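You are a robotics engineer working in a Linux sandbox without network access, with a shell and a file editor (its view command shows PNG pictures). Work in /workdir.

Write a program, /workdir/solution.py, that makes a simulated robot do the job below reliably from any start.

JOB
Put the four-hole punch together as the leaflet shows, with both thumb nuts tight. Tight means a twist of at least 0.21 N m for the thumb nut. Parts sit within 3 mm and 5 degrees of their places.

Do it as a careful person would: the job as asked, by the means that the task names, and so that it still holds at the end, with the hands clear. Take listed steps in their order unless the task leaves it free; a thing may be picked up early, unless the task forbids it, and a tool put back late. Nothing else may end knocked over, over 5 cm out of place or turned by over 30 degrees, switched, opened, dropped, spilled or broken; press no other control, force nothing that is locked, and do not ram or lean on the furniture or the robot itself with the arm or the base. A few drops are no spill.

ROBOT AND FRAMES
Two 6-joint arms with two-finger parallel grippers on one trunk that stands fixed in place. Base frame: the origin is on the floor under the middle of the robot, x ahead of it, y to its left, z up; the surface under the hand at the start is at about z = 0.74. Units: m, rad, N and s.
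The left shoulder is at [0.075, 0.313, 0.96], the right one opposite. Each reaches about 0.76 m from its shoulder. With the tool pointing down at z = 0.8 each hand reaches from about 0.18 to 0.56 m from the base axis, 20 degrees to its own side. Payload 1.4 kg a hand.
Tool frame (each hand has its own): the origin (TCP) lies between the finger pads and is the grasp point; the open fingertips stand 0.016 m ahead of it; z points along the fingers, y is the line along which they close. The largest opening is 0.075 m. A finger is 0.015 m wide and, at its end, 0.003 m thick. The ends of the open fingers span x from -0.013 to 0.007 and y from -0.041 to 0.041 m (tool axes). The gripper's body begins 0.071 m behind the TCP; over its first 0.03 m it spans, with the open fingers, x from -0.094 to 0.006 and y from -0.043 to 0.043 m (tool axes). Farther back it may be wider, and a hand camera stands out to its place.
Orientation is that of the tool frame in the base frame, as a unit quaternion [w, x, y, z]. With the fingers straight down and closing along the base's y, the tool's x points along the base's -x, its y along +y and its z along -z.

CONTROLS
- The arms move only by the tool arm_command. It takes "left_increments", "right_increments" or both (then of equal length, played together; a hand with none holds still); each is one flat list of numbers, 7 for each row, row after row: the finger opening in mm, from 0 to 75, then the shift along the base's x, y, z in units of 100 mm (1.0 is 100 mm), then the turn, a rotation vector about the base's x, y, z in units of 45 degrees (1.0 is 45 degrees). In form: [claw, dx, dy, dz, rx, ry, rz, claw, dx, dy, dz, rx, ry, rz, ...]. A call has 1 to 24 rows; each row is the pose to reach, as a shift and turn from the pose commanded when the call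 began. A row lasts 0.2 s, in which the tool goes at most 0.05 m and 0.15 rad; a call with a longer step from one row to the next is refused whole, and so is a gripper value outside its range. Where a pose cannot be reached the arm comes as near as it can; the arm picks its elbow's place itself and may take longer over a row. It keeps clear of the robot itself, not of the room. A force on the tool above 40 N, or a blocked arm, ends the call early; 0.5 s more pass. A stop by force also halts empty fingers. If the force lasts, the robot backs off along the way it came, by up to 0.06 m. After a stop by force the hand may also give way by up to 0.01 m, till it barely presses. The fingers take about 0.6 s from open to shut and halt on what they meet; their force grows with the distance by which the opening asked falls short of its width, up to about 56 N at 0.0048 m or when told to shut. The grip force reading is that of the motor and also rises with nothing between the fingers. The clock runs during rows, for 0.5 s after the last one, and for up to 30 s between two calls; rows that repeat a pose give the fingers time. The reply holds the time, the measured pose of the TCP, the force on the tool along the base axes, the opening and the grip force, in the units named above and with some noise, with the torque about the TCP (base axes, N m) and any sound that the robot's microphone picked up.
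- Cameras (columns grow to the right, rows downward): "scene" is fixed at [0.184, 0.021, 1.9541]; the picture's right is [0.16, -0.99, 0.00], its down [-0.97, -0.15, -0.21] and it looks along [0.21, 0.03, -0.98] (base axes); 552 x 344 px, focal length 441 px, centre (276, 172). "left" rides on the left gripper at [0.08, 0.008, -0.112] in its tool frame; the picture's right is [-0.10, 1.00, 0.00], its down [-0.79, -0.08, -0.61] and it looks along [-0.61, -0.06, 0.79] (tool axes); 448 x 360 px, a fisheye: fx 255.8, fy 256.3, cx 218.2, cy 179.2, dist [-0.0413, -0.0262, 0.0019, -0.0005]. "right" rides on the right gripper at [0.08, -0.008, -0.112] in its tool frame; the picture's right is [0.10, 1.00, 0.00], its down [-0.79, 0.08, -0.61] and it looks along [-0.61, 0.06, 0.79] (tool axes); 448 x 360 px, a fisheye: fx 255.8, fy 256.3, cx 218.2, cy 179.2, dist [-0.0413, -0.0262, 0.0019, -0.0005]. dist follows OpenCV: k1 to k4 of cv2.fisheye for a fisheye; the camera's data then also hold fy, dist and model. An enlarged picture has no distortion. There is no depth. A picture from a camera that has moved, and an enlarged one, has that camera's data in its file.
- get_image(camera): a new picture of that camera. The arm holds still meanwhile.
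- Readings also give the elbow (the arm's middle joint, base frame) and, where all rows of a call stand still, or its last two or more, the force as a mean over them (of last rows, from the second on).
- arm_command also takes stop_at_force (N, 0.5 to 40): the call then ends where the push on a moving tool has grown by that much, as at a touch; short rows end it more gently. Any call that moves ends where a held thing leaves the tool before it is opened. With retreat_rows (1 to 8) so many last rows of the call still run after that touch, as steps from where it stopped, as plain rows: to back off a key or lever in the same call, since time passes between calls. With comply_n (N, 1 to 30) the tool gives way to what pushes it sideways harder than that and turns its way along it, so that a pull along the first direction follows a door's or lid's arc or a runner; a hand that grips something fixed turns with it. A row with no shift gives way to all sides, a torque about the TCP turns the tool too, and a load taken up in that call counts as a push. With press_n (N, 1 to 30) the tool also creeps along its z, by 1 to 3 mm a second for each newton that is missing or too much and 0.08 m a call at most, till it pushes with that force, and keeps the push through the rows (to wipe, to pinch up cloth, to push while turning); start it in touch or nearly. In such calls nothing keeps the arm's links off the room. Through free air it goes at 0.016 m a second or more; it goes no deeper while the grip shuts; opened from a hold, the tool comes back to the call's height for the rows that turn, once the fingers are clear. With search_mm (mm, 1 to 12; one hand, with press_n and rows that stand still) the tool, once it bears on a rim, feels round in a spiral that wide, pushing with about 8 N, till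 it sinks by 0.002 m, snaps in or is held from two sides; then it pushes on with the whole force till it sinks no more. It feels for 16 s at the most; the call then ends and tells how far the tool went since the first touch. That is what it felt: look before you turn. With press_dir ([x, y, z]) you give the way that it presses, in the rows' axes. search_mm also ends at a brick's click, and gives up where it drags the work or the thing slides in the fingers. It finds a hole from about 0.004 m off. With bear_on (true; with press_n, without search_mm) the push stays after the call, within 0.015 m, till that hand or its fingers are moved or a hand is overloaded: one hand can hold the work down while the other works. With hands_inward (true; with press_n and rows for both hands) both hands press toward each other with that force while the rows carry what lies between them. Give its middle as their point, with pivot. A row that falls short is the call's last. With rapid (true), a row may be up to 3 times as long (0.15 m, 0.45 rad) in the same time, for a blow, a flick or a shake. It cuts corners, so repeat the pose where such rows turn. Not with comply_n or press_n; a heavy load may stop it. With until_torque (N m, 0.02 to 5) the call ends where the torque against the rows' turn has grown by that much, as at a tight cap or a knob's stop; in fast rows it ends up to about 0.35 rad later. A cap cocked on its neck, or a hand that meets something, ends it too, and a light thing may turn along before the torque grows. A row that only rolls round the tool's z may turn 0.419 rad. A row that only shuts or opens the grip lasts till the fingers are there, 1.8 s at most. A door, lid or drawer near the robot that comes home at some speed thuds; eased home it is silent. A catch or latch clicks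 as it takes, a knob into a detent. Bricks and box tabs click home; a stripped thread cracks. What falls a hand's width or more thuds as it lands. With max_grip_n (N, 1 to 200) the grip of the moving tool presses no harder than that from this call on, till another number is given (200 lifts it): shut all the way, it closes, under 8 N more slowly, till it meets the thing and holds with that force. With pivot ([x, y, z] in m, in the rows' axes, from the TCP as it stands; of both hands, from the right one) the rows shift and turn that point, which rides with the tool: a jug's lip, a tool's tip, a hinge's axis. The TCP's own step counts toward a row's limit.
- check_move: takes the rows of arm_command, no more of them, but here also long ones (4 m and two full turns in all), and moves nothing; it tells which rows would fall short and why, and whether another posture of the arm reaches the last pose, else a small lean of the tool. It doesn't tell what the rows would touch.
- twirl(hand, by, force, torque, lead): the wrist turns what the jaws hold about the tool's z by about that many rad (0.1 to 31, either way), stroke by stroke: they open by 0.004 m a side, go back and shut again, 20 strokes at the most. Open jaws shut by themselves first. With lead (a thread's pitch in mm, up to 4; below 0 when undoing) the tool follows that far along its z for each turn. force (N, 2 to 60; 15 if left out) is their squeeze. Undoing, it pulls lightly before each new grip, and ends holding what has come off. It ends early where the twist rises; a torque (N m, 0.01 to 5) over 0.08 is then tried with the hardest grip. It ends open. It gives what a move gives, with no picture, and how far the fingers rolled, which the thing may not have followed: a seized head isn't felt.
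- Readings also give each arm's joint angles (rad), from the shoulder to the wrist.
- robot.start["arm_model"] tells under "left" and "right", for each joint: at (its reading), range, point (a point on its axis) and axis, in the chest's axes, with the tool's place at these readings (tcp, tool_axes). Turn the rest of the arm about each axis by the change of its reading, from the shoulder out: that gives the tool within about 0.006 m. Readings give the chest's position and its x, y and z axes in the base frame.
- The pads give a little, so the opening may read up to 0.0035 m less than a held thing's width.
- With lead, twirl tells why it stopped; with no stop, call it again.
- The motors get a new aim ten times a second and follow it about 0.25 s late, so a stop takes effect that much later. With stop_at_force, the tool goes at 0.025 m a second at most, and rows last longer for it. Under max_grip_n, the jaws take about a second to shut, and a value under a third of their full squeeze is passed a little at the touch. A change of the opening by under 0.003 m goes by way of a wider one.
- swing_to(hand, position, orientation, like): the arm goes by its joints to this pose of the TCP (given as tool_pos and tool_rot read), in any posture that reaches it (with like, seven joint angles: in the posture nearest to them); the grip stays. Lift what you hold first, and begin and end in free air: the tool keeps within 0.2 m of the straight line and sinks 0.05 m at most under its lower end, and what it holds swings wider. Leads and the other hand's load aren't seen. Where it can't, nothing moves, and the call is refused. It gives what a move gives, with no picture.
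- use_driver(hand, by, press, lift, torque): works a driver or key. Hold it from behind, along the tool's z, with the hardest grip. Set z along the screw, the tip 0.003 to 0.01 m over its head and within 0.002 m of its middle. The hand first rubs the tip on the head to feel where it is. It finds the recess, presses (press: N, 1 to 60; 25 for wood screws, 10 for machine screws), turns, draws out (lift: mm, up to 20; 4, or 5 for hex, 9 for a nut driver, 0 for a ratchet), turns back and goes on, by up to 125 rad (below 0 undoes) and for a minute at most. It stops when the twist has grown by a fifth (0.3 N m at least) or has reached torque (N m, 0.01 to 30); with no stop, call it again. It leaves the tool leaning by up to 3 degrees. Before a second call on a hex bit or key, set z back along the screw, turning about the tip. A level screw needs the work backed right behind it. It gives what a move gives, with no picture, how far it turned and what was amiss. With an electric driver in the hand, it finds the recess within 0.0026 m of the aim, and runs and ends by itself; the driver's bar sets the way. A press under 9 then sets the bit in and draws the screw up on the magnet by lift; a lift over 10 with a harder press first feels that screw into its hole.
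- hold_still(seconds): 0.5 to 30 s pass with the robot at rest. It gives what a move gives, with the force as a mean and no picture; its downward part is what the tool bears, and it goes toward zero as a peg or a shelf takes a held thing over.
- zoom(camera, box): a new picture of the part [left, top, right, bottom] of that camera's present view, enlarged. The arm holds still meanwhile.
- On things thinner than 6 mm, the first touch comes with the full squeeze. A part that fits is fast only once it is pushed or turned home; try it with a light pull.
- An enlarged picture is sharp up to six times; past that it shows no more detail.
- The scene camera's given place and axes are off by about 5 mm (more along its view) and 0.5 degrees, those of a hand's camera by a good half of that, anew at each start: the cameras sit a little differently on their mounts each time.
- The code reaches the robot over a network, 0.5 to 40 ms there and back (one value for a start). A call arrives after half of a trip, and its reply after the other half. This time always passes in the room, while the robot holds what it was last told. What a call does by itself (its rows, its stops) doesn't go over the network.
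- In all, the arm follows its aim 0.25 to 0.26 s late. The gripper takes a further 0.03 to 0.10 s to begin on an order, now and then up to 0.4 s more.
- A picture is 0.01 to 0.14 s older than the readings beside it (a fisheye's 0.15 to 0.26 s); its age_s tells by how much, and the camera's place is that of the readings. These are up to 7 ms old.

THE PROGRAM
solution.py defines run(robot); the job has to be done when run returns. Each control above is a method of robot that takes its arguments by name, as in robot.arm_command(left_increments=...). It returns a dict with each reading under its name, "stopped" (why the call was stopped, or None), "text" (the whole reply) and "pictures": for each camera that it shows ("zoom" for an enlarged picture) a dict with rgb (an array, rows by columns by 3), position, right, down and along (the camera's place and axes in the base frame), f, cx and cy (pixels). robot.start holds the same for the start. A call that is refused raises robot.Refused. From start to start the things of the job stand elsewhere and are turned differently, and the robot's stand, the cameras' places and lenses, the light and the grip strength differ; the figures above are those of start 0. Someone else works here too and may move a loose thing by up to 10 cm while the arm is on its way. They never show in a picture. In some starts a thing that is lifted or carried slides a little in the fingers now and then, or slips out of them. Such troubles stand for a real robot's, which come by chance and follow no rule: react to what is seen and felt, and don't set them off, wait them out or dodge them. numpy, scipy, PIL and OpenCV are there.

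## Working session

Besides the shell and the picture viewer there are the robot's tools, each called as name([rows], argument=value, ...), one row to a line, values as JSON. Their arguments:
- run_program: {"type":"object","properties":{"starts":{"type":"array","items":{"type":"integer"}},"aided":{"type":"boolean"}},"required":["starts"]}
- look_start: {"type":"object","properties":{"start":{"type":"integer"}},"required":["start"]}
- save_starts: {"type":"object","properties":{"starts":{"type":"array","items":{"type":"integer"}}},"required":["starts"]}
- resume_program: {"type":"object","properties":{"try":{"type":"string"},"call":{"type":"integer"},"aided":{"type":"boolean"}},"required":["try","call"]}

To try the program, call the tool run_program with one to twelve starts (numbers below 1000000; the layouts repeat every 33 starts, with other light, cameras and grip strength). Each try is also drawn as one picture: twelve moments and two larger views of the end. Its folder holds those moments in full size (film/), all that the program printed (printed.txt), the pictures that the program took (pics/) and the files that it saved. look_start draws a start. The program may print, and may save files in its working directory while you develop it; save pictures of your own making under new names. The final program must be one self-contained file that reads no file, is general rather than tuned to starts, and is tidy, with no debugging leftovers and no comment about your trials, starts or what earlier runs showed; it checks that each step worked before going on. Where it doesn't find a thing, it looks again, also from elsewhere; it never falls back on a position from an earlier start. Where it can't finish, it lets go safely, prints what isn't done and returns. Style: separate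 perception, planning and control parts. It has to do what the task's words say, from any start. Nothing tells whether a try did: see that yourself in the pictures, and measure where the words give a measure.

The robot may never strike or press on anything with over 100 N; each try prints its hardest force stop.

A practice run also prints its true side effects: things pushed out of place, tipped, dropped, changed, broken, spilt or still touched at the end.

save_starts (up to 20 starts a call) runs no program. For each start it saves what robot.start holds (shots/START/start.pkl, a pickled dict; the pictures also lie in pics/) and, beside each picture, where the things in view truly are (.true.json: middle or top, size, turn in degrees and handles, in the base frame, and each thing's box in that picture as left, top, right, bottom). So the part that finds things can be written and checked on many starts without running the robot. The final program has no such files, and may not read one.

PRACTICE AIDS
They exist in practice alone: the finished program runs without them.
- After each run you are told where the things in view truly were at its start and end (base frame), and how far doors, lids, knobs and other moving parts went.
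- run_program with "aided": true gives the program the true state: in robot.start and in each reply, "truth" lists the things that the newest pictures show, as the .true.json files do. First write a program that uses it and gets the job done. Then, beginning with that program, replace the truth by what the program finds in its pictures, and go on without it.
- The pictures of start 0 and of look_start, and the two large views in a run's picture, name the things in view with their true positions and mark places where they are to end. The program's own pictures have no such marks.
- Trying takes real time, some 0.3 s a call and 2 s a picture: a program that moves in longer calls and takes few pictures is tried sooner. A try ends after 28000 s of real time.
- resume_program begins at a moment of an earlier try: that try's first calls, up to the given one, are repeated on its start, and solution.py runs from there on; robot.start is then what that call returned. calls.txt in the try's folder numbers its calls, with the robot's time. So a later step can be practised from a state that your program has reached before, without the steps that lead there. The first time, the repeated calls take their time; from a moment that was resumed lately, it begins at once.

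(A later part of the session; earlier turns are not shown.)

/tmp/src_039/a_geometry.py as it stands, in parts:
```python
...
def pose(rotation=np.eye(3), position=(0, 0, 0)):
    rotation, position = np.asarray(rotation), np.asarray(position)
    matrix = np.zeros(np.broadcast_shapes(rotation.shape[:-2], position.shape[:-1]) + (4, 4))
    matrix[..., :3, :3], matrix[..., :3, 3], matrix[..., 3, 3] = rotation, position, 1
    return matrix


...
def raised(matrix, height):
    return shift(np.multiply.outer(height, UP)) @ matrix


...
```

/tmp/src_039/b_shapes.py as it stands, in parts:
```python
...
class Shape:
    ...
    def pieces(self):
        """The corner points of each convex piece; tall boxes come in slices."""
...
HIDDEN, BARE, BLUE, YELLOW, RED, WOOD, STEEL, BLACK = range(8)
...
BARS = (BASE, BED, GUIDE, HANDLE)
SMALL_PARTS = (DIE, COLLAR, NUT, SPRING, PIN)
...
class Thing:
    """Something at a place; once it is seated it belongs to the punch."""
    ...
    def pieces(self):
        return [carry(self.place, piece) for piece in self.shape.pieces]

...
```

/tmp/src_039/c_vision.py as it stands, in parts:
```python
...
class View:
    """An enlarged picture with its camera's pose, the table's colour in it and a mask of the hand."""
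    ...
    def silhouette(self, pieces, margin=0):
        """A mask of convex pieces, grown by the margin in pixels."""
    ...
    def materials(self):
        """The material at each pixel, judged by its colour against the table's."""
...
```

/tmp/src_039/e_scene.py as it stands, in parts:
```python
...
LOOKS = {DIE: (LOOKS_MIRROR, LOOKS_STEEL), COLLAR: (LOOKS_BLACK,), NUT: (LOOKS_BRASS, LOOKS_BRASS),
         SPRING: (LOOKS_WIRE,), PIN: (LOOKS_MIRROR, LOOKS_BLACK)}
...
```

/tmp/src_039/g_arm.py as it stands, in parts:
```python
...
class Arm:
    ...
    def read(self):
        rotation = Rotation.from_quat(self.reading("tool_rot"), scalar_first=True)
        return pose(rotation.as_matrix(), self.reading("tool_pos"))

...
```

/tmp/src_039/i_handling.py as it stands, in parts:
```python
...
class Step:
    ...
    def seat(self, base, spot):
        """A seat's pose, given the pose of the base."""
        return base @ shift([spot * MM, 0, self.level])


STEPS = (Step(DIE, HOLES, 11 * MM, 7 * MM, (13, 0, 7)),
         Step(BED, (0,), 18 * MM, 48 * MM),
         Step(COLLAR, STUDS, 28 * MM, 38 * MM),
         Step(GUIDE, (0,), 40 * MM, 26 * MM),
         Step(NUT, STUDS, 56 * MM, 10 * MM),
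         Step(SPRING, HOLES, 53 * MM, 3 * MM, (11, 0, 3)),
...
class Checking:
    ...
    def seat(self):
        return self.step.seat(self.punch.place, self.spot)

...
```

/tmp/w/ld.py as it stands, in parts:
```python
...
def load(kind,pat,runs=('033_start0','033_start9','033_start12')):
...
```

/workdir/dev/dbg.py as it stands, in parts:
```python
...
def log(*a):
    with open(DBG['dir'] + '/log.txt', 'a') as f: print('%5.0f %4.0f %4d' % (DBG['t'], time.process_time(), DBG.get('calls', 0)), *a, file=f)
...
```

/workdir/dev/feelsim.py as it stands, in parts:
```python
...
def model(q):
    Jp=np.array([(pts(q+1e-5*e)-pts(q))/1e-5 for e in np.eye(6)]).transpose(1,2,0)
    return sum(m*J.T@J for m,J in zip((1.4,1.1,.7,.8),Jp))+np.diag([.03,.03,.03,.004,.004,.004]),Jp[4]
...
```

```bash
cd /workdir && cat src/e_vclose.py; python3 dev/sheet.py /tmp/w/s.png 1 1.0 runs/039_start18/dbg/0141_done.jpg
```

```text
from e_scene import *  #DBG


# =============================================================================
# Perception: close looks
# =============================================================================

def with_new_axis(thing, fitted):
    """The pose of a small part moved onto a fitted one, without spinning it about its axis."""
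    axis, fitted = thing.place[:3, 2], Thing(thing.kind, fitted)
    flipped = thing.kind.reversible and axis @ fitted.place[:3, 2] < 0
    rotation = rotation_onto(axis, (-1 if flipped else 1) * fitted.place[:3, 2])
    return shift(fitted.bulk) @ pose(rotation) @ shift(-thing.bulk) @ thing.place


def close_guesses(views, thing, others):
    """Guesses at a loose small part in close views: as it was thought to lie, and then in all ways."""
    inspection = Inspection(views, others, [thing.corners[:, 2].min() - MM])
    guess = inspection.with_axis(thing.kind, thing.place[:3, 2], thing.bulk)
    if guess:
        yield inspection.polish(guess, 0.15 if abs(thing.place[2, 2]) < 0.99 else 0.01)
    guesses = inspection.ranked(thing.bulk, [thing.kind], True)
    if guesses and guesses[0].plausible and np.linalg.norm(guesses[0].thing.bulk - thing.bulk) > 5 * MM:
        guesses = inspection.ranked(guesses[0].thing.bulk, [thing.kind], True)
    yield from guesses


def spring_near(view, spring, others):
    """Fit a spring by its wire near a pose; one that nearly lies or stands is taken to do so."""
    axis, steps = spring.place[:3, 2], np.arange(-14, 15) * 0.5 * MM
    flat = unit(axis * [1, 1, 0]) if abs(axis[2]) < 0.2 else np.sign(axis[2]) * UP if abs(axis[2]) > 0.995 else axis
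    place = shift(spring.bulk) @ pose(rotation_onto(axis, flat)) @ shift(-spring.bulk) @ spring.place
    lean = 0.05 if flat is axis else 0.01
    return locate_coil([view], place, [lean, lean, 0.1, 0.001, 0.001, 0.0003], grid(steps, steps, [0]), others)


def part_near(view, part, others):
    """Fit a small part in a view, near a pose."""
    if part.kind is SPRING:
        return spring_near(view, part, others)
    lean = 0.01 if abs(part.place[2, 2]) > 0.995 else 0.05
    return locate([view], part.shape, part.place, [lean, lean, 0.01, 0.003, 0.003, 0.001], 3 * MM, others)


def small_part_closely(views, thing, others):
    """The pose of a loose small part, as the last of some close views shows it; None if it isn't there."""
    for some in (views, views[-1:]):
        fits, spring = [], thing.kind is SPRING
        for guess in close_guesses(some, thing, others):
            if spring or guess.plausible:
                fit = part_near(views[-1], guess.thing, others)
                fits.append((fit.share + (0 if spring else 0.1 * guess.evidence / CLEAR_EVIDENCE[thing.kind]), fit))
                log('  close', len(some), 't%.0f %.0f c%.2f e%.2f fit %.2f' % (np.degrees(guess.thing.tilt), guess.evidence, guess.colour, guess.edges, fit.share))  #DBG
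                if fit.share > (0.8 if spring else 0.72) and (spring or guess.clear):
                    break
        _, fit = max(fits + [(0, part_near(views[-1], thing, others))] * spring, key=lambda pair: pair[0], default=(0, None))
        if fit and fit.share > 0.54:
            return with_new_axis(thing, fit.place)
    return None


def bar_closely(views, thing, others):
    """The pose of a loose bar, followed from view to view; None if it isn't there."""
    place, lean = thing.place, 0.01 if thing.tilt < 0.02 else 0.04
    for view, reach in zip(views, (10 * MM, 3 * MM)):
        fit = locate([view], thing.shape, place, [lean, lean, 0.03, reach, reach, 0.003], reach, others, 3 * reach)
        log(' bar %.2f %.0f' % (fit.share, fit.length * 1e3), twist_between(place, fit.place) * 1e3)  #DBG
        if fit.share < 0.55:
            return None
        place = fit.place
    return place


def spring_in_hand(views, held):
    """Fit a held spring; its turns mislead as to its distance, so it is only moved across the line of sight."""
    ray = unit(held.bulk - views[0].eye)
    nearer = np.r_[np.cross(held.bulk - held.place[:3, 3], ray), ray] / (0.2 * MM)
    shifts = 0.5 * MM * grid(np.arange(-10, 11), np.arange(-2, 3)) @ [unit(np.cross([0, 1, 0], ray)), [0, 1, 0]]
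    best = None
    for swing in (0, 0.15, -0.15, 0.3, -0.3, 0.45, -0.45):
        prior = np.diag(1 / np.square([0.005, 0.05 if swing else 0.006, 0.005, 0.003, 0.001, 0.003]))
        place = shift(held.bulk) @ pose(about(1, swing)) @ shift(-held.bulk) @ held.place
        fit = locate_coil(views, place, prior + np.outer(nearer, nearer), shifts)
        best = fit if best is None or fit.share > best.share + 0.08 else best
        if best.share > 0.75:
            break
    return best


def pose_in_hand(shot, held):
    """Fit a held part, expected at a pose in the tool frame; it may have slid and swung between the pads."""
    hand = Gripper.finger_pieces(shot.opening + 2 * MM) + Gripper.BODY.pieces[:1]
    views = [View(picture, shot.model.mount, hand=hand) for picture in shot.pictures]
    if held.kind is SPRING:
        fit = spring_in_hand(views, held); show('held', views, [Thing(held.kind, fit.place)], '%.2f' % fit.share); return fit  #DBG
        return spring_in_hand(views, held)
    fit = locate(views, held.shape, held.place, [0.01, 0.05, 0.02, 0.003, 0.001, 0.003], 4 * MM, level=False)
    if fit.share < 0.75:
        slides = np.arange(-6, 7) * 2 * MM
        swings = np.arange(-6, 7) * (0.09 if held.kind.small else 0.025)
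        twists = grid([0], swings, [0], slides, [0], slides)
        centred = shift(held.bulk) @ pose(turn(twists[:, :3]), twists[:, 3:]) @ shift(-held.bulk) @ held.place
        scores = edge_scores(views, held.shape, held.place, twist_between(held.place, centred), 2 * MM)
        scores *= 1 - 0.1 * np.square(twists / np.abs(twists).max(0).clip(MM)).sum(1)
        fits = [refine(views, held.shape, place, [0.01, 0.15, 0.02, 0.004, 0.001, 0.004], 2 * MM)
                for place in centred[np.argsort(-scores)[:8]]]
        best = max(fits, key=lambda other: other.share)
        log(' in hand wide %.2f -> %.2f' % (fit.share, best.share), twist_between(held.place, best.place) * 1e3)  #DBG
        fit = best if best.share > fit.share + 0.1 else fit
    show('held', views, [Thing(held.kind, fit.place)], '%.2f' % fit.share)  #DBG
    return fit


def main_axis(thing):
    """The two ends of a bar, or of a small part's axis."""
    half = [0, 0, thing.shape.height / 2] if thing.kind.small else [STUDS[1] * MM, 0, 0]
    return carry(thing.place, thing.shape.middle + np.outer([-1, 1], half))


def sits_like(part, seated):
    """Whether a part lies as it does on its seat, as nearly as pictures can tell."""
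    misses = main_axis(part) - main_axis(seated)
    lean = angle_between(part.place[:3, 2], seated.place[:3, 2])
    return np.abs(misses[:, 2]).max() < 2.7 * MM and np.linalg.norm(misses.mean(0)[:2]) < 3 * MM and lean < 0.12


def on_or_off_seat(views, seated, others, heights):
    """Fit a part that should lie on its seat, but may lean, or stand beside it or at one of some heights over it."""
    shape, seat = seated.shape, seated.place
    spread = [0.1, 0.1, 0.02] + [0.004] * 3
    if seated.kind is SPRING:
        steps = np.arange(-4, 5) * 0.5 * MM
        fit = locate_coil(views, seat, [0.03, 0.03, 0.1] + [0.002] * 3, grid(steps, steps, [0]), others)
        if fit.share > 0.62 and sits_like(Thing(SPRING, fit.place), seated):
            return fit
    fit = refine(views, shape, seat, spread, 2 * MM, others)
    if fit.share > 0.72 and sits_like(Thing(seated.kind, fit.place), seated):
        return fit
    if seated.kind.small:
        leans = [np.zeros(3)] + [tilt * about(2, yaw)[:, 0] for tilt in (0.2, 0.45) for yaw in np.arange(8) * np.pi / 4]
        shifts = grid([0], [0], [0], *[np.arange(-5, 6) * 2 * MM] * 2, heights)
        trials = [(seat @ pose(turn(lean)), shifts) for lean in leans]
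    else:
        first, second, across = grid(heights, heights, np.arange(-3, 4) * 2 * MM).T
        twists = np.outer((first - second) / np.ptp(STUDS) / MM, np.eye(6)[1])
        twists[:, 4], twists[:, 5] = across, (first + second) / 2
        trials = [(seat @ pose(about(0, roll)), twists) for roll in (0, -0.15, 0.15)]
    starts = []
    for place, twists in trials:
        scores = edge_scores(views, shape, place, twists, 2 * MM, others)
        starts += [(scores[index], twisted(place, twists[index])) for index in np.argsort(-scores)[:2]]
    starts.sort(key=lambda start: -start[0])
    other = max((refine(views, shape, place, spread, 2 * MM, others) for _, place in starts[:8]),
                key=lambda other: other.share)
    log(' seat wide %.2f -> %.2f' % (fit.share, other.share), twist_between(seat, fit.place) * 1e3, twist_between(seat, other.place) * 1e3)  #DBG
    return other if other.share > fit.share + 0.06 else fit
```

View /tmp/w/s.png

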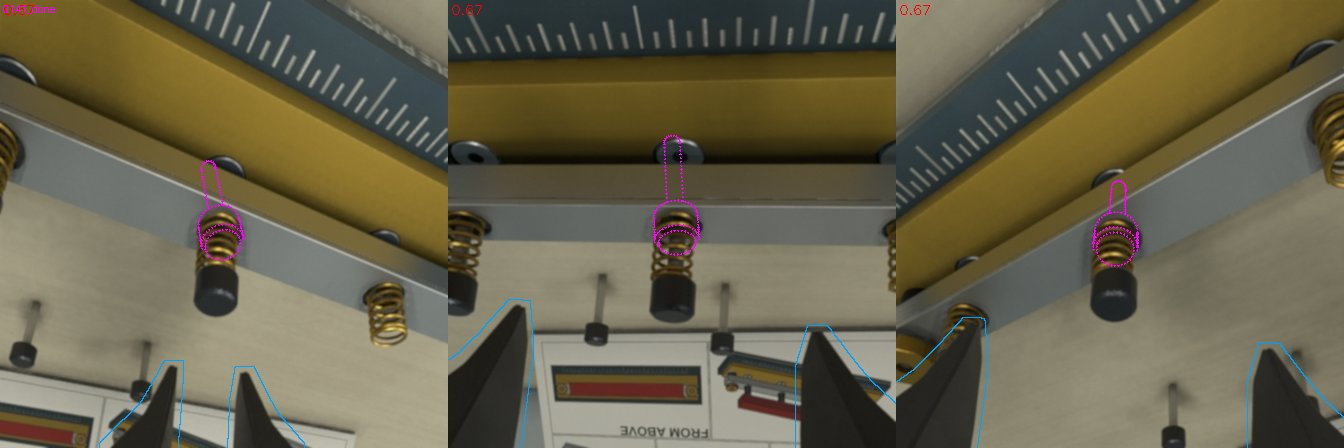

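```bash
cd /workdir && sed -n 1,330p src/e_scene.py
```

```text
from d_calib import *  #DBG


# =============================================================================
# Perception: finding the things on the table
# =============================================================================

# The spread of a pose that is known to lie flat at its height.
LEVEL = np.array([1e-4, 1e-4, 0.05, 0.01, 0.01, 1e-5])


class Chart:
    """A grid over the table, seen from above: rows run along x, columns along y."""

    CORNER, SIZE = np.array([0.10, -0.80]), np.array([0.76, 1.60])

    def __init__(self, cell):
        self.cell = cell
        self.shape = tuple(np.round(self.SIZE / cell).astype(int))

    def point(self, index):
        """The x and y of a cell given by its flat index."""
        return self.CORNER + np.stack(np.unravel_index(index, self.shape), -1) * self.cell

    def pixels(self, points):
        return ((np.asarray(points)[..., :2] - self.CORNER) / self.cell)[..., ::-1]

    def disc(self, radius):
        steps = np.arange(-int(radius / self.cell), int(radius / self.cell) + 1) * self.cell
        return (np.hypot(*np.meshgrid(steps, steps)) <= radius).astype(np.uint8)

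    def votes(self, sheets, height):
        """How many pictures show each material in each cell of the level plane at that height."""
        plane = np.array([[0, self.cell, self.CORNER[0]], [self.cell, 0, self.CORNER[1]],
                          [0, 0, TABLE + height], [0, 0, 1]])
        one_vote = np.eye(8, dtype=np.uint8).view(np.uint64)[:, 0]
        total = np.zeros(self.shape, np.uint64)
        for sheet in sheets:
            warp = sheet.lens @ inverse(sheet.shot.tool @ sheet.shot.model.mount)[:3] @ plane
            total += one_vote[cv2.warpPerspective(sheet.materials, warp, self.shape[::-1],
                                                  flags=cv2.WARP_INVERSE_MAP | cv2.INTER_NEAREST)]
        return total.view(np.uint8).reshape(self.shape + (8,)).astype(np.float32)

    def shares(self, sheets, height, doubt=0.01):
        """The share of the pictures that show each material, less where there are few."""
        votes = self.votes(sheets, height)
        return votes / (votes[..., BARE:].sum(2, keepdims=True) + doubt)

    def match(self, share, box, yaws, within=True):
        """The level pose, within a mask, at which a rectangle is best filled by a share and best stands out."""
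        steps = np.arange(-0.21, 0.2101, self.cell)
        best = (-np.inf, None)
        near_robot = int((0.2 - self.CORNER[0]) / self.cell)
        for yaw in yaws:
            local = grid(steps, steps) @ about(2, yaw)[:2, :2]
            outside = (np.abs(local - box[:2].mean(1)) - np.diff(box[:2])[:, 0] / 2).max(1)
            inner, rim = outside < 0, (outside >= 0) & (outside < 14 * MM)
            kernel = np.float32(inner / inner.sum() - 0.7 * rim / rim.sum()).reshape(len(steps), -1)
            response = cv2.filter2D(share, -1, kernel, borderType=cv2.BORDER_REPLICATE) * within
            response[:near_robot] = 0
            if response.max() > best[0]:
                best = (response.max(), on_table(*self.point(response.argmax()), yaw))
        return best


class Relief:
    """The height of all things over the table, widened by each of a few clearances."""

    CLEARANCES = np.array([0, 2, 4, 6, 10, 14, 20]) * MM

    def __init__(self, things):
        self.chart = Chart(2 * MM)
        heights = np.full(self.chart.shape, TABLE, np.float32)
        pieces = [(piece[:, 2].max() + (3 * MM if thing.kind.small and not thing.seated else 0), piece)
                  for thing in things for piece in thing.pieces]
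        for top, piece in sorted(pieces, key=lambda pair: pair[0]):
            paint_hull(heights, self.chart.pixels(piece), float(top))
        self.layers = np.array([cv2.dilate(heights, self.chart.disc(c + 1e-6)).ravel() for c in self.CLEARANCES])

    def depths(self, poses, points):
        """For each layer and pose, how far the deepest of the points lies under the relief."""
        x, y, z = np.moveaxis(np.float32(poses[:, :3, :3]) @ np.float32(points.T) + np.float32(poses[:, :3, 3:]), 1, 0)
        rows, columns = (np.clip((values - low) / self.chart.cell + 0.5, 0, size - 1).astype(np.int32)
                         for values, low, size in zip((x, y), self.chart.CORNER, self.chart.shape))
        cells = rows * self.chart.shape[1] + columns
        return np.array([(layer[cells] - z).max(1) for layer in self.layers])

    def room(self, model, tools, opening):
        """The clearance around the hand at each tool pose; below zero where it would touch."""
        fingers = self.depths(tools, Gripper.finger_skin(opening)) < -1.2 * MM
        body = self.depths(tools, Gripper.body_skin(model.mount)) < -4 * MM
        return np.r_[-MM, self.CLEARANCES][(fingers[:-2] & body[2:]).sum(0)]

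    def blocks_view(self, model, tools, height):
        """Whether something hides the grasp point of each tool pose from the camera, raised by a height."""
        eyes = raised(tools @ model.mount, height)[:, :3, 3]
        parts = np.linspace(0.15, 1, 12)[:, None, None]
        points = (parts * eyes + (1 - parts) * tools[:, :3, 3]).reshape(-1, 3)
        return (self.depths(shift(points), np.zeros((1, 3)))[2] > 0).reshape(len(parts), -1).any(0)


@dataclass
class Sheet:
    """The materials in one picture, less those that known things account for."""

    shot: Shot
    lens: np.ndarray
    materials: np.ndarray


def sheets_of(shots, known=()):
    return [Sheet(shot, np.array([[view.focal, 0, view.centre[0]], [0, view.focal, view.centre[1]], [0, 0, 1]]),
                  view.unexplained(known)) for shot in shots for view in shot.views()]


def align_wrist(model, shots):
    """Find the wrist's offsets roughly: those at which the pictures agree best on the coloured things."""
    chart, sheets = Chart(7 * MM), sheets_of(shots)

    def agreement(offsets):
        model.errors = model.USUAL.copy()
        model.errors[3:6] = offsets
        model.errors[9:12] -= model.miss_in_middle(model.errors)
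        votes = chart.votes(sheets, 12 * MM)
        coloured = votes[..., BLUE:STEEL]
        return (coloured * (coloured - 1)).sum() / (1 + ((votes[..., BARE:].sum(2) - 1) * coloured.sum(2)).sum())

    best = np.zeros(3)
    for joint, step, count in ((0, 0.03, 7), (1, 0.02, 5), (2, 0.02, 5), (0, 0.012, 3), (1, 0.01, 2), (2, 0.01, 2)):
        best = max(best + np.outer(np.arange(-count, count + 1) * step, np.eye(3)[joint]), key=agreement)
    agreement(best)


def spot_large(shots, kind, known, materials=(), heights=(0,), table=None, count=1):
    """Rough places for a bar or a rack by its colour, the likeliest first.

    It may show other materials too, lie at one of several heights, and have to lie on a mask of the table.
    """
    chart, box, sheets = Chart(6 * MM), kind.shape.boxes[0], sheets_of(shots, known)
    within = True if table is None else cv2.erode(cv2.resize(np.uint8(table), chart.shape[::-1]), chart.disc(13 * MM))
    shares = [chart.shares(sheets, height + 0.7 * box[2, 1], 0.3)[..., [kind.materials[0], *materials]].sum(2)
              for height in heights]
    alike = [thing for thing in known if thing.kind.materials[0] == kind.materials[0]]
    for _ in range(count):
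        for share, thing in itertools.product(shares, alike):
            paint_hull(share, chart.pixels(thing.pieces[0]), 0)
        score, place = max((chart.match(share, box, np.radians(np.arange(-90, 90, 3)), within) for share in shares),
                           key=lambda match: match[0])
        log('spot', kind.name, '%.2f' % score, place[:2, 3] * 1e3, '%.0f' % np.degrees(yaw_of(place)))  #DBG
        if score < 0.3:
            return
        alike.append(Thing(kind, place))
        yield Thing(kind, place)


def end_for_end(thing):
    """The pose of a bar turned round within its own outline."""
    middle = shift(thing.shape.middle)
    return thing.place @ middle @ pose(about(2, np.pi)) @ inverse(middle)


def sight(shots, things, reach, swing=0.0):
    """Find bars and racks by their edges in each shot that shows enough of them."""
    sightings = []
    for shot in shots:
        for thing in things:
            views = [view.crop(thing.bounds, reach + 0.2 * swing) for view in shot.views() if view.takes_in(thing)]
            others = [other for other in things if other is not thing]
            if sum(Trace.of(view, thing.shape, thing.place, others).lengths.sum() for view in views) > 350:
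                fit = locate(views, thing.shape, thing.place, [0.02] * 3 + [reach] * 3, reach, others, swing)
                if fit.share > 0.45:
                    sightings.append(Sighting.of(shot.model, shot.posture, thing, views[0].camera, fit))
    return sightings


def best_reading(shots, choices, others=()):
    """Of several things that fill one outline, the one whose holes the pictures show."""
    scores = np.zeros(len(choices))
    nudges = grid([0], [0], [0], *[[-1.5 * MM, 0, 1.5 * MM]] * 2, [0])
    for view in views_of(shots):
        view = view.crop(choices[0].bounds, 5 * MM)
        for index, thing in enumerate(choices):
            holes = Shape(rims=thing.shape.rims / MM)
            length = Trace.of(view, holes, thing.place, others).lengths.sum()
            if length > 20:
                scores[index] += length * (edge_scores([view], holes, thing.place, nudges, MM, others).max() - 0.3)
    log('reading', [t.kind.name for t in choices], scores)  #DBG
    return choices[scores.argmax()]


def right_way_round(shots, thing, kinds, others):
    ways = [Thing(kind, place) for kind in kinds for place in (thing.place, end_for_end(thing))]
    return best_reading(shots, ways, others)


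def find_coloured_bars(models, shots, known):
    """Find the three bars that stand out by their colour, and calibrate the arms by them."""
    bars = []
    for kind in (BASE, BED, HANDLE):
        bars += spot_large(shots, kind, known + bars)
    calibrate(models, sight(shots, bars, 18 * MM, 0.04))
    for bar in bars:
        if not bar.kind.reversible:
            bar.place = right_way_round(shots, bar, [bar.kind], [other for other in bars if other is not bar]).place
    calibrate(models, sight(shots, bars, 5 * MM))
    return bars


def resting(thing, others):
    """The pose in which a thing, let fall straight down, lies lowest on the table and the others."""
    middle = thing.middle
    level = shift(middle) @ pose(rotation_onto(thing.place[:3, 2], UP)) @ shift(-middle) @ thing.place
    leans = np.zeros((1, 3)) if thing.kind.small else grid(np.arange(-3, 4) * 0.1, np.arange(-30, 31) * 0.01, [0])
    places = shift(middle) @ pose(turn(leans @ level[:3, :3].T)) @ shift(-middle) @ level
    depths = Relief(others).depths(places, thing.shape.skin)[1]
    best = (depths + 10 * MM * np.abs(leans[:, 0])).argmin()
    return raised(places[best], depths[best])


def find_bar(shots, kind, known, table, heights=np.arange(4) * 20 * MM, hints=()):
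    """Find one bar, which may lie on other things or near one of some hinted poses; None if it isn't seen."""
    spread, fits = [0.1, 0.05, 0.05, 0.01, 0.01, 0.005], []
    for place in hints:
        views = best_views(shots, carry(place, kind.shape.middle), 0.22, 6)
        fits.append(locate(views, kind.shape, place, spread, 10 * MM, known, level=False))
    for bar in spot_large(shots, kind, known, heights=heights, table=table, count=4):
        views = best_views(shots, bar.middle, 0.22, 6)
        flat = locate(views, bar.shape, bar.place, LEVEL, 12 * MM, known, 0.04)
        if np.mean([other.contains(carry(flat.place, bar.shape.skin), 0) for other in known], 1).max() < 0.1:
            fits.append(replace(flat, share=flat.share + 0.05))
        for reach in (12 * MM, 5 * MM) if len(heights) > 1 else ():
            fits.append(locate(views, bar.shape, resting(bar, known), spread, reach, known, 3 * reach, reach > 5 * MM))
            bar.place = fits[-1].place
        if any(fit.share > 0.6 for fit in fits):
            break
    fit = max(fits, key=lambda fit: fit.share, default=None)
    if fit: log('bar fits', ['%.2f' % f.share for f in fits], fit.place[:3, 3] * 1e3); show('bar', best_views(shots, fit.place[:3, 3], 0.22, 3), [Thing(kind, fit.place)])  #DBG
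    if fit is None or fit.share < 0.35:
        return None
    bar = Thing(kind, fit.place)
    return bar if kind.reversible else right_way_round(shots, bar, [kind], known)


def find_punch(shots, parts, others, table):
    """The pose of the base, first of the parts, with the rest of them on it; None if it isn't seen."""
    punch = as_one(parts)
    materials = [part.kind.materials[0] for part in parts[1:] if not part.kind.small]
    seen = next(spot_large(shots, BASE, others, materials, table=table), None)
    views = best_views(shots, (seen or parts[0]).middle, 0.25, 6)
    places = [punch.place] + ([] if seen is None else [seen.place, end_for_end(seen)])
    fits = [locate(views, punch.shape, place, LEVEL, 15 * MM, others, 0.04) for place in places]
    fit = max(fits, key=lambda fit: fit.share)
    log('punch fits', ['%.2f' % f.share for f in fits], twist_between(punch.place, fit.place) * 1e3)  #DBG
    return fit.place if fit.share > 0.3 else None


def find_racks(shots, known):
    racks = []
    while len(racks) < 2 and (rack := next(spot_large(shots, DIE_RACK, known + racks), None)):
        views = best_views(shots, rack.middle, 0.15, 6)
        rack.place = refine(views, Shape([PLATE]), rack.place, LEVEL, 6 * MM, known).place
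        racks.append(right_way_round(shots, rack, (DIE_RACK, PIN_RACK), known))
    return racks


def find_leaflet(shots, known):
    """Find the leaflet by the red bars in its lowest row of pictures, then by its lines."""
    chart = Chart(6 * MM)
    share = np.ascontiguousarray(chart.shares(sheets_of(shots, known), 47 * MM, 0.5)[..., RED])
    score, place = chart.match(share, np.array([[16, 38], [-177, 85]]) * MM, np.radians(np.arange(-30, 31, 3)))
    views = best_views(shots, carry(place, [0.04, 0, 0.07]), 0.35, 5, known)
    fit = locate(views, LEAFLET.shape, place @ LEAFLET_LEAN, LEVEL, 70 * MM, known, 0.15)
    log('leaflet %.2f %.2f' % (score, fit.share), place[:2, 3] * 1e3, fit.place[:2, 3] * 1e3, '%.0f' % np.degrees(yaw_of(fit.place)))  #DBG
    return Thing(LEAFLET, fit.place) if fit.share > 0.35 else None


def bare_table(shots):
    """A mask, on the finest chart, of where the table top is."""
    chart = Chart(8 * MM)
    bare = np.uint8(chart.shares(sheets_of(shots), 0, 0.5)[..., BARE] > 0.6)
    _, labels, sizes, _ = cv2.connectedComponentsWithStats(cv2.morphologyEx(bare, cv2.MORPH_OPEN, chart.disc(16 * MM)))
    top = np.zeros(Chart(2 * MM).shape, np.uint8)
    paint_hull(top, 4 * np.argwhere(labels == 1 + sizes[1:, cv2.CC_STAT_AREA].argmax())[:, ::-1], 1)
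    return top > 0


def best_views(shots, point, radius, count, others=()):
    """The views that show a point in the most detail, cropped to a radius around it."""
    around = point + grid(*[[-8 * MM, 8 * MM]] * 2, [0])
    ranked = []
    for view in views_of(shots):
        if view.local(point)[2] > 0.05 and view.shows(view.project(around)).all():
            hidden = np.zeros(len(around), bool)
            for other in others:
                if np.linalg.norm(other.middle - point) < 0.25:
                    hidden |= other.hides(around, view.eye)
            size = np.linalg.norm(point - view.eye) / view.focal
            ranked.append((size * (1 + 2 * hidden.mean()), len(ranked), view))
    return [view.crop([point], radius) for _, _, view in sorted(ranked)[:count]]


# -- small parts ----------------------------------------------------------------

# How much each material at a pixel speaks for a piece of a small part; bright steel mirrors what is near.
LOOKS_MIRROR = np.array([0, 0, 0, -0.1, -0.1, -0.05, 0.6, 0])
LOOKS_STEEL = np.array([0, -0.1, 0, -0.5, -0.5, -0.3, 1, 0.1])
LOOKS_BLACK = np.array([0, -0.8, 0.4, -1, -1, -1, 0.4, 1])
LOOKS_BRASS = np.array([0, -1, -1, 1, -1, -0.3, -0.7, -0.3])
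LOOKS_WIRE = np.array([0, -0.3, -0.5, 1, -0.5, 0, -0.3, 0])
LOOKS = {DIE: (LOOKS_MIRROR, LOOKS_STEEL), COLLAR: (LOOKS_BLACK,), NUT: (LOOKS_BRASS, LOOKS_BRASS),
         SPRING: (LOOKS_WIRE,), PIN: (LOOKS_MIRROR, LOOKS_BLACK)}
SUNK_IN_SEAT = {DIE: 7 * MM, SPRING: 3 * MM, PIN: 14 * MM}
CLEAR_EVIDENCE = {DIE: 220, COLLAR: 450, NUT: 700, SPRING: 250, PIN: 200}


def tipped_axes(kind):
    """Directions in which the axis of a small part can point when it leans or lies."""
    tilts = {PIN: (30, 45, 58, 70, 82, 110), DIE: (22, 50, 90, 110, 150), NUT: (20, 42, 90, 138, 160)}.get(kind, (22, 50, 90))
    axes = []
    for tilt in np.radians(tilts):
        count = round((36 if kind is PIN else 14) * np.sin(tilt))
        axes += [about(2, yaw) @ about(1, tilt) @ UP for yaw in np.arange(count) * 2 * np.pi / count]
    return axes


@dataclass
class Guess:
    """A small part that may rest on a floor, the evidence for it, and by how many pixels each view disagrees."""

    thing: Thing
```

```bash
cd /workdir && cat /tmp/w/ld.py; sed -n 205,281p src/b_shapes.py; ls exp; du -sh runs; df -h /workdir | tail -1
```

```text
import sys; sys.path.insert(0,'/workdir/dev'); import lib, close, glob
from sol import *
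import sol
def load(kind,pat,runs=('033_start0','033_start9','033_start12')):
    out=[]
    for run in runs:
        scene=close.load(run); M={a.side=='left':a.model for a in scene.arms}
        for f in sorted(glob.glob('runs/%s/dbg/%s*.pkl'%(run,pat))):
            D=pickle.load(open(f,'rb'))
            if kind is None or D.get('kind')==kind:
                if 'shots' in D: D['shots']=[Shot(M[bool(l)],p,o,pics) for l,p,o,pics in D['shots']]
                D['file']=f; D['scene']=scene; D['n']=int(f[-8:-4]); D['run']=run[4:]; out.append(D)
    return out
def sheet(ims,cols=4,size=400):
    ims=[cv2.resize(i,(size,size)) for i in ims]; ims+=[0*ims[0]]*(-len(ims)%cols)
    cv2.imwrite('/tmp/w/s.png',np.vstack([np.hstack(ims[i:i+cols]) for i in range(0,len(ims),cols)])[:,:,::-1])
def draw(v,shape,place,text='',others=()):
    im=v.rgb.copy()
    for u in Trace.of(v,shape,place,others).pixels: cv2.circle(im,(int(u[0]),int(u[1])),1,(255,0,255),-1)
    cv2.putText(im,text,(3,16),0,.55,(255,0,0),1); return im
PIN_RACK = Kind("pin rack", Shape([PLATE, (-75, 125, -17, 17, 5, 27)], (), [(x, 0, 27, 3.4) for x in SLOTS]),
                (WOOD,))
LEAFLET = Kind("leaflet", Shape([(0, 3, -210, 210, 0, 297)], lines=(
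    [((0, -200, z), (0, 200, z)) for z in (94, 186)] + [((0, y, 94), (0, y, 280)) for y in (-100.5, 0, 100.5)]
    + [((0, -194, z), (0, -60, z)) for z in (28, 62)] + [((0, y, 28), (0, y, 62)) for y in (-194, -60)])),
    (BLUE, YELLOW, RED, WOOD, STEEL, BLACK))
LEAFLET_LEAN = pose(about(1, 0.51))
TRUNK = Kind("robot", Shape([(-200, 167, -437, 437, 56, 122)], [(60, y, 122, 280, 55) for y in (-300, 300)]),
             (BLUE, STEEL, BLACK))


@dataclass(eq=False)
class Thing:
    """Something at a place; once it is seated it belongs to the punch."""

    kind: Kind
    place: np.ndarray
    seated: bool = False

    @property
    def shape(self):
        return self.kind.shape

    @property
    def middle(self):
        return carry(self.place, self.shape.middle)

    @property
    def bulk(self):
        """The middle of a bar, or of the thick piece of a small part."""
        return carry(self.place, self.shape.cylinders[-1, 2:4].mean() * UP) if self.kind.small else self.middle

    @property
    def bounds(self):
        return carry(self.place, self.shape.bounds)

    @property
    def corners(self):
        return carry(self.place, self.shape.corners)

    @property
    def pieces(self):
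        return [carry(self.place, piece) for piece in self.shape.pieces]

    @property
    def tilt(self):
        return angle_between(self.place[:3, 2], UP)

    def hides(self, points, eye, margin=0.8 * MM):
        back = inverse(self.place)
        return self.shape.hides(carry(back, points), carry(back, eye), margin)

    def contains(self, points, margin):
        return self.hides(points, points + 1e-6, margin)

    def fills(self, point):
        """Whether a point lies inside one of the thing's boxes."""
        local, boxes = carry(inverse(self.place), point), self.shape.boxes
        return ((boxes[..., 0] < local) & (local < boxes[..., 1])).all(1).any()

    def floors_under(self, point, sunk):
        """The heights of the flat tops that lie under or over a point, and of floors sunk into the holes there."""
        local, boxes, rims = carry(inverse(self.place), point), self.shape.boxes, self.shape.rims
        inside = ((boxes[:, :2, 0] < local[:2]) & (local[:2] < boxes[:, :2, 1])).all(1)
        tops = list(boxes[inside, 2, 1])
        if tops and sunk and (np.linalg.norm(rims[:, :2] - local[:2], axis=1) < 9 * MM).any():
            tops.append(max(tops) - sunk)
        return [carry(self.place, [*local[:2], top])[2] for top in tops]


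def as_one(things):
    """Things that are all turned alike, as one thing in the frame of the first."""
    first = things[0]
    offsets = [carry(inverse(first.place), thing.place[:3, 3]) for thing in things]
    return Thing(replace(first.kind, shape=Shape.joined([thing.shape for thing in things], offsets)), first.place)


e1.py
e2.py
e3.py
e4.py
e5.py
e6.py
e7.py
e8.py
elbow.py
fric.py
lag.py
proto.py
self.py
shake.py
survey.py
wl.py
20G	runs
/dev/vda        252G   22G   60G  27% /
```

```bash
cd /workdir && sed -n 330,485p src/e_scene.py; sed -n 1,200p src/d_calib.py | grep -n "class Shot" -A32
```

```text
    thing: Thing
    floor: float
    evidence: float
    colour: float
    edges: float
    nudges: list

    @property
    def plausible(self):
        evidence, edges = (58, 0.14) if self.thing.kind is SPRING else (85, 0.3)
        return self.clear or (self.evidence > evidence and self.edges > edges and self.colour > 0.19)

    @property
    def clear(self):
        return self.evidence > CLEAR_EVIDENCE[self.thing.kind] and self.edges > 0.5


class Inspection:
    """Weighs what a few views show at one spot against the known kinds of small part."""

    STEP = 1.2 * MM
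    OFFSETS = grid(*[np.arange(-8, 9)] * 2)

    def __init__(self, views, others, floors=()):
        self.views, self.floors = views, list(floors)
        self.others = [other for other in others if any(view.takes_in(other) for view in views)]
        self.materials = [view.unexplained(self.others) for view in views]

    def maps(self, view, materials, thing):
        """For each offset across a view: the area of fitting colour and the length of fitting edge.

        Beside each stands the most that it could be; all are in millimetres.
        """
        size = view.pixel_size(thing.middle)
        step, pieces = self.STEP / size, thing.pieces
        corner = view.project(thing.middle) - 32 * step
        canvas = np.zeros((65, 65), np.uint8)
        for index in np.argsort([-np.linalg.norm(piece.mean(0) - view.eye) for piece in pieces]):
            paint_hull(canvas, (view.project(pieces[index]) - corner) / step, int(index) + 1)
        rows, columns = np.nonzero(cv2.erode(canvas, np.ones((2, 2), np.uint8)))
        looks = np.array(LOOKS[thing.kind])[canvas[rows, columns] - 1] * (self.STEP / MM) ** 2
        moves = self.OFFSETS[:, None] * step
        pixels = np.float32(corner + (np.c_[columns, rows] - 0.5) * step) + np.float32(moves)
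        seen = cv2.remap(materials, pixels, None, cv2.INTER_NEAREST, borderValue=HIDDEN)
        trace = Trace.of(view, thing.shape, thing.place, self.others).thinned(120)
        edges = trace.support(trace.pixels + moves, self.STEP) if len(trace.points) else 0 * moves[:, 0, 0]
        return np.stack(np.broadcast_arrays(looks[np.arange(len(rows)), seen].sum(1), looks.max(1).sum(),
                                            edges * size / MM, trace.lengths.sum() * size / MM), -1)

    def weigh(self, thing, floor, shifts):
        """The best of some shifts for a thing; each view may be off by a little."""
        weight = 1.0 if thing.kind is SPRING else 4.0
        lowest = thing.corners[:, 2].min() + shifts[:, 2] - floor
        total = -1500 * np.maximum(lowest, 0) - 50000 * np.maximum(-lowest - 1.5 * MM, 0)
        choices = []
        for view, materials in zip(self.views, self.materials):
            maps = self.maps(view, materials, thing)
            step = self.STEP / view.pixel_size(thing.middle)
            moves = (view.project(thing.middle + shifts) - view.project(thing.middle)) / step
            nudges = self.OFFSETS - moves[:, None]
            scores = maps @ [1, 0, weight, -0.33 * weight] - 12 * np.square(nudges).sum(2)
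            total += scores.max(1) / len(self.views)
            choices.append((maps[scores.argmax(1)], nudges[np.arange(len(shifts)), scores.argmax(1)] * step))
        best = total.argmax()
        colour, area, edges, length = sum(maps[best] for maps, _ in choices) + 1e-9
        return Guess(Thing(thing.kind, shift(shifts[best]) @ thing.place), floor, total[best], colour / area,
                     edges / length, [nudges[best] for _, nudges in choices])

    def polish(self, guess, tilt):
        """Fit a guess to the edges; the tilt is how freely its axis may turn."""
        thing = guess.thing
        views = [view.nudged(nudge) for view, nudge in zip(self.views, guess.nudges)]
        fit = refine(views, thing.shape, thing.place, [tilt] * 3 + [0.002, 0.002, 0.001], 1.5 * MM, self.others)
        return self.weigh(Thing(thing.kind, fit.place), guess.floor, np.zeros((1, 3)))

    def with_axis(self, kind, axis, point):
        """The best guess for a part that rests with its bulk near a point; None if that is too high or low."""
        bottom, top = kind.shape.cylinders[-1, 2:4]
        place = pose(rotation_onto(UP, axis), point) @ shift([0, 0, -(bottom + top) / 2])
        floors = [floor for other in self.others for floor in other.floors_under(point, SUNK_IN_SEAT.get(kind))]
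        steps, guesses = np.arange(-3, 4) * 2 * MM, []
        for floor in [TABLE] + [floor for floor in floors + self.floors if floor > TABLE + 8 * MM]:
            clear = carry(place, kind.shape.corners)[:, 2].min() - floor
            if (abs(axis[2]) > 0.99 and floor == TABLE) or -10 * MM < clear < 15 * MM:
                guesses.append(self.weigh(Thing(kind, raised(place, -clear)), floor,
                                          grid(steps, steps, np.arange(3) * 2.5 * MM)))
        guesses = [guess for guess in guesses if not any(other.fills(guess.thing.bulk) for other in self.others)]
        return max(guesses, key=lambda guess: guess.evidence, default=None)

    def propped(self, thing):
        """Whether a part that leans has something to lean on."""
        if abs(thing.place[2, 2]) < 0.35:
            return True
        return any(other.contains(thing.corners, 4 * MM).any() for other in self.others)

    def ranked(self, point, kinds, thorough=False):
        """Guesses at a small part near a point, the likeliest first; one that clearly stands is rarely doubted."""
        standing = [self.with_axis(kind, axis, point) for kind in kinds
                    for axis in ([UP] if kind.reversible else [UP, -UP])]
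        guesses = [self.polish(guess, 0.01) for guess in standing if guess]
        best = max(guesses, key=lambda guess: guess.evidence, default=None)
        if best and best.edges > 0.15 and best.evidence > -20 and (thorough or not best.clear):
            tipped = [self.with_axis(kind, axis, point) for kind in kinds for axis in tipped_axes(kind)]
            for guess in sorted(filter(None, tipped), key=lambda guess: -guess.evidence)[:6]:
                guess = self.polish(self.polish(guess, 0.15), 0.15)
                guess.evidence -= 15 if self.propped(guess.thing) else 150
                guesses.append(guess)
        return sorted(guesses, key=lambda guess: -guess.evidence)


def blobs(shots, known):
    """Points where the pictures agree on a small patch that nothing known accounts for.

    Each comes with its clearness and the kinds of part that have its colour, the clearest first.
    """
    chart, sheets, found = Chart(3 * MM), sheets_of(shots, known), []
    heights = np.array([6, 12, 17, 23, 31, 43, 50, 61]) * MM
    palettes = ((STEEL, (DIE, COLLAR)), (BLACK, (COLLAR, PIN, DIE)), (YELLOW, (NUT, SPRING)))
    core, ring = chart.disc(6.5 * MM), chart.disc(27 * MM) - np.pad(chart.disc(18 * MM), 3)
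    kernel = np.float32(np.pad(core, 7) / core.sum() - 1.6 * ring / ring.sum())
    layers = [chart.shares(sheets, height, 1.0) for height in heights]
    for material, kinds in palettes:
        stack = np.array([cv2.filter2D(layer[..., material], -1, kernel) for layer in layers])
        response = stack.max(0)
        for index in np.flatnonzero((response > 0.2) & (response == cv2.dilate(response, chart.disc(12 * MM)))):
            height = heights[stack.reshape(len(heights), -1)[:, index].argmax()]
            found.append((response.flat[index], np.r_[chart.point(index), TABLE + height], kinds))
    return sorted(found, key=lambda blob: -blob[0])


def find_small_parts(shots, known, wanted, chances):
    """The small parts that the shots show besides the known things; wanted counts them by kind.

    The chances, on the finest chart, tell how likely a part is at each place.
    """
    found, open_kinds, misses = [], dict(wanted), 0
    solid = [thing for thing in known if thing.kind not in (DIE_RACK, PIN_RACK)]
    for clearness, point, kinds in blobs(shots, known):
        kinds, parts = [kind for kind in kinds if open_kinds.get(kind)], [thing for _, thing in found]
        column, row = Chart(2 * MM).pixels(point).astype(int)
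        chance = chances[row, column]
        if not (kinds and chance) or any(part.contains(point[None], 5 * MM)[0] for part in parts) or any(
                thing.contains(point[None], 0)[0] for thing in solid):
            continue
        views = best_views(shots, point, 55 * MM, 4, known + parts)
        guesses = Inspection(views, known + parts).ranked(point, kinds) if len(views) > 1 else []
        guess = guesses[0] if guesses and guesses[0].plausible else None
        if len(views) > 1: log('blob %.2f' % clearness, (point - TABLE * UP) * 1e3, len(views), 'OK' if guess else '--', ' | '.join('%s t%.0f %.0f c%.2f e%.2f' % (g.thing.kind.name, np.degrees(g.thing.tilt), g.evidence, g.colour, g.edges) for g in guesses[:3]))  #DBG
        if guess:
            found.append((guess.evidence * clearness * chance, guess.thing))
            open_kinds[guess.thing.kind] -= guess.evidence * chance > 0.6 * CLEAR_EVIDENCE[guess.thing.kind]
        misses += guess is None
        if misses > 40:
            break
    found.sort(key=lambda pair: -pair[0])
    return [thing for kind, count in wanted.items() for thing in [part for _, part in found if part.kind is kind][:count]]
63:class Shot:
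64-    """Enlarged pictures taken by a hand's camera in one posture."""
65-
66-    model: ArmModel
67-    posture: np.ndarray
68-    opening: float
69-    pictures: list
70-
71-    @property
72-    def tool(self):
73-        return self.model.from_posture(self.posture)
74-
75-    @cached_property
76-    def _views(self):
77-        hand = Gripper.finger_pieces(self.opening) + Gripper.BODY.pieces[:1]
78-        return [View(picture, self.model.mount, hand=hand) for picture in self.pictures]
79-
80-    def views(self):
81-        """The pictures, placed by the arm's model as it now stands."""
82-        for view in self._views:
83-            view.camera, view.table = self.tool @ self.model.mount, self.model.table
84-        return self._views
85-
86-
87-def views_of(shots):
88-    return [view for shot in shots for view in shot.views()]
89-
90-
91-def fit_mount(shot):
92-    """Correct the camera's mount by where it sees the fingers; False if they were not seen."""
93-    views = [View(picture, shot.model.mount) for picture in shot.pictures]
94-    fit = locate(views, Gripper.finger_outline(shot.opening), pose(), [0.004] * 6, 11 * MM, level=False)
95-    log('mount', twist_between(pose(), fit.place) * 1e3, '%.2f' % fit.share)  #DBG
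```

```bash
cd /workdir && cat > /tmp/w/col.py <<'E'
exec(open('/tmp/w/ld.py').read())
import os
runs=sorted(os.path.basename(p) for p in glob.glob('runs/03[59]_start*'))
def colour(views,thing):
    looks=LOOKS[thing.kind][-1]; seen=[]
    for v in views:
        m=v.materials[v.silhouette(thing.pieces[-1:])]; seen.append(m[m!=HIDDEN])
    seen=np.concatenate(seen)
    return looks[seen].mean() if len(seen) else 0.0
K={k.name:k for k in BARS+SMALL_PARTS}
import collections
R=collections.defaultdict(list)
for run in runs:
  try: L=load(None,'done',[run])
  except Exception as e: print(run,e); continue
  for D in L:
    kind=K[D['kind']]
    if not kind.small: continue
    views=[]
    for rgb,f,c,cam,masked in D['views']:
        tabs=[a.model.table for a in D['scene'].arms]
        px=np.log(rgb[::8,::8].reshape(-1,3)+6.)
        def n(t):
            d=px-np.log(t+6); return ((np.abs(d[:,0]-d[:,2])<0.05)&(np.abs(d[:,0]-d[:,1])<0.03)&(np.abs(d.mean(1))<0.3)).sum()
        v=View(dict(rgb=rgb,f=f,cx=c[0]+.5,cy=c[1]+.5),cam,max(tabs,key=n)); v.masked=masked; views.append(v)
    step=[s for s in STEPS if s.kind is kind][0]
    seated=Thing(kind,step.seat(pose(),D['spot']))
    c=colour(views,seated)
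    alt=[colour(views,Thing(kind,raised(seated.place,h))) for h in (-0.026,-0.012,0.012)]
    R[kind.name].append((c,*alt,run,D['n']))
for k,r in R.items():
    a=np.array([x[:4] for x in r]); print(k,len(r)); print(np.percentile(a,[0,2,10,50,90,100],axis=0).round(2).T)
    for x in sorted(r)[:5]: print('   ',np.round(x[:4],2),x[4:])
E
OMP_NUM_THREADS=1 python3 /tmp/w/col.py 2>&1 | tail -70
```

```text
die 107
[[0.4 0.4 0.4 0.5 0.6 0.7]
 [0.  0.  0.  0.1 0.2 0.5]
 [0.  0.  0.  0.2 0.3 0.4]
 [0.3 0.3 0.3 0.5 0.6 0.8]]
    [0.4 0.  0.  0.3] ('039_start1', 31)
    [0.4 0.  0.  0.3] ('035_start1', 31)
    [0.4 0.  0.  0.3] ('039_start13', 22)
    [0.4 0.  0.  0.3] ('035_start4', 31)
    [0.4 0.1 0.  0.3] ('039_start7', 22)
collar 46
[[-0.2 -0.1  0.1  0.3  0.5  0.6]
 [-1.  -1.  -1.  -0.7 -0.4 -0.3]
 [-0.7 -0.7 -0.5 -0.2  0.   0.1]
 [-0.5 -0.4 -0.1  0.1  0.2  0.4]]
    [-0.2 -0.6 -0.2 -0.5] ('039_start7', 52)
    [-0.1 -0.3  0.1 -0.4] ('039_start7', 50)
    [ 0.1 -1.  -0.7  0. ] ('035_start17', 57)
    [ 0.1 -1.  -0.7  0. ] ('039_start17', 49)
    [ 0.1 -0.9 -0.4  0. ] ('035_start10', 56)
thumb nut 45
[[-0.7 -0.7 -0.6  0.8  0.8  0.9]
 [-0.4 -0.4 -0.4 -0.1  0.1  0.5]
 [-0.7 -0.7 -0.7  0.3  0.3  0.6]
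 [-0.7 -0.7 -0.5  0.1  0.3  0.6]]
    [-0.7 -0.4 -0.7 -0.7] ('039_start1', 112)
    [-0.7 -0.4 -0.7 -0.7] ('039_start1', 105)
    [-0.7 -0.4 -0.7 -0.7] ('039_start1', 119)
    [-0.6 -0.4 -0.7 -0.5] ('039_start1', 107)
    [-0.6 -0.4 -0.7 -0.5] ('039_start1', 121)
spring 95
[[-0.3 -0.3  0.4  0.6  0.7  0.8]
 [-0.   0.   0.1  0.2  0.4  0.6]
 [-0.2 -0.2  0.2  0.4  0.6  0.7]
 [-0.3 -0.3  0.1  0.2  0.4  0.5]]
    [-0.3  0.2 -0.1 -0.3] ('035_start14', 210)
    [-0.3  0.2 -0.1 -0.3] ('035_start14', 208)
    [-0.3  0.  -0.2 -0.3] ('035_start7', 181)
    [-0.3  0.1 -0.2 -0.3] ('035_start7', 179)
    [-0.3  0.  -0.2 -0.3] ('035_start10', 143)
pin 82
[[-0.1 -0.1  0.5  0.6  0.7  0.8]
 [-0.8 -0.8 -0.8 -0.6 -0.4  0.7]
 [-0.4 -0.4 -0.3 -0.2 -0.   0.8]
 [-0.6 -0.6 -0.3 -0.   0.3  0.6]]
    [-0.1  0.7  0.8 -0.6] ('035_start10', 198)
    [-0.1  0.7  0.8 -0.6] ('035_start10', 200)
    [-0.1  0.5  0.5 -0.6] ('035_start10', 180)
    [-0.   0.5  0.5 -0.6] ('035_start10', 178)
    [ 0.4 -0.5 -0.2  0.1] ('035_start4', 137)
```

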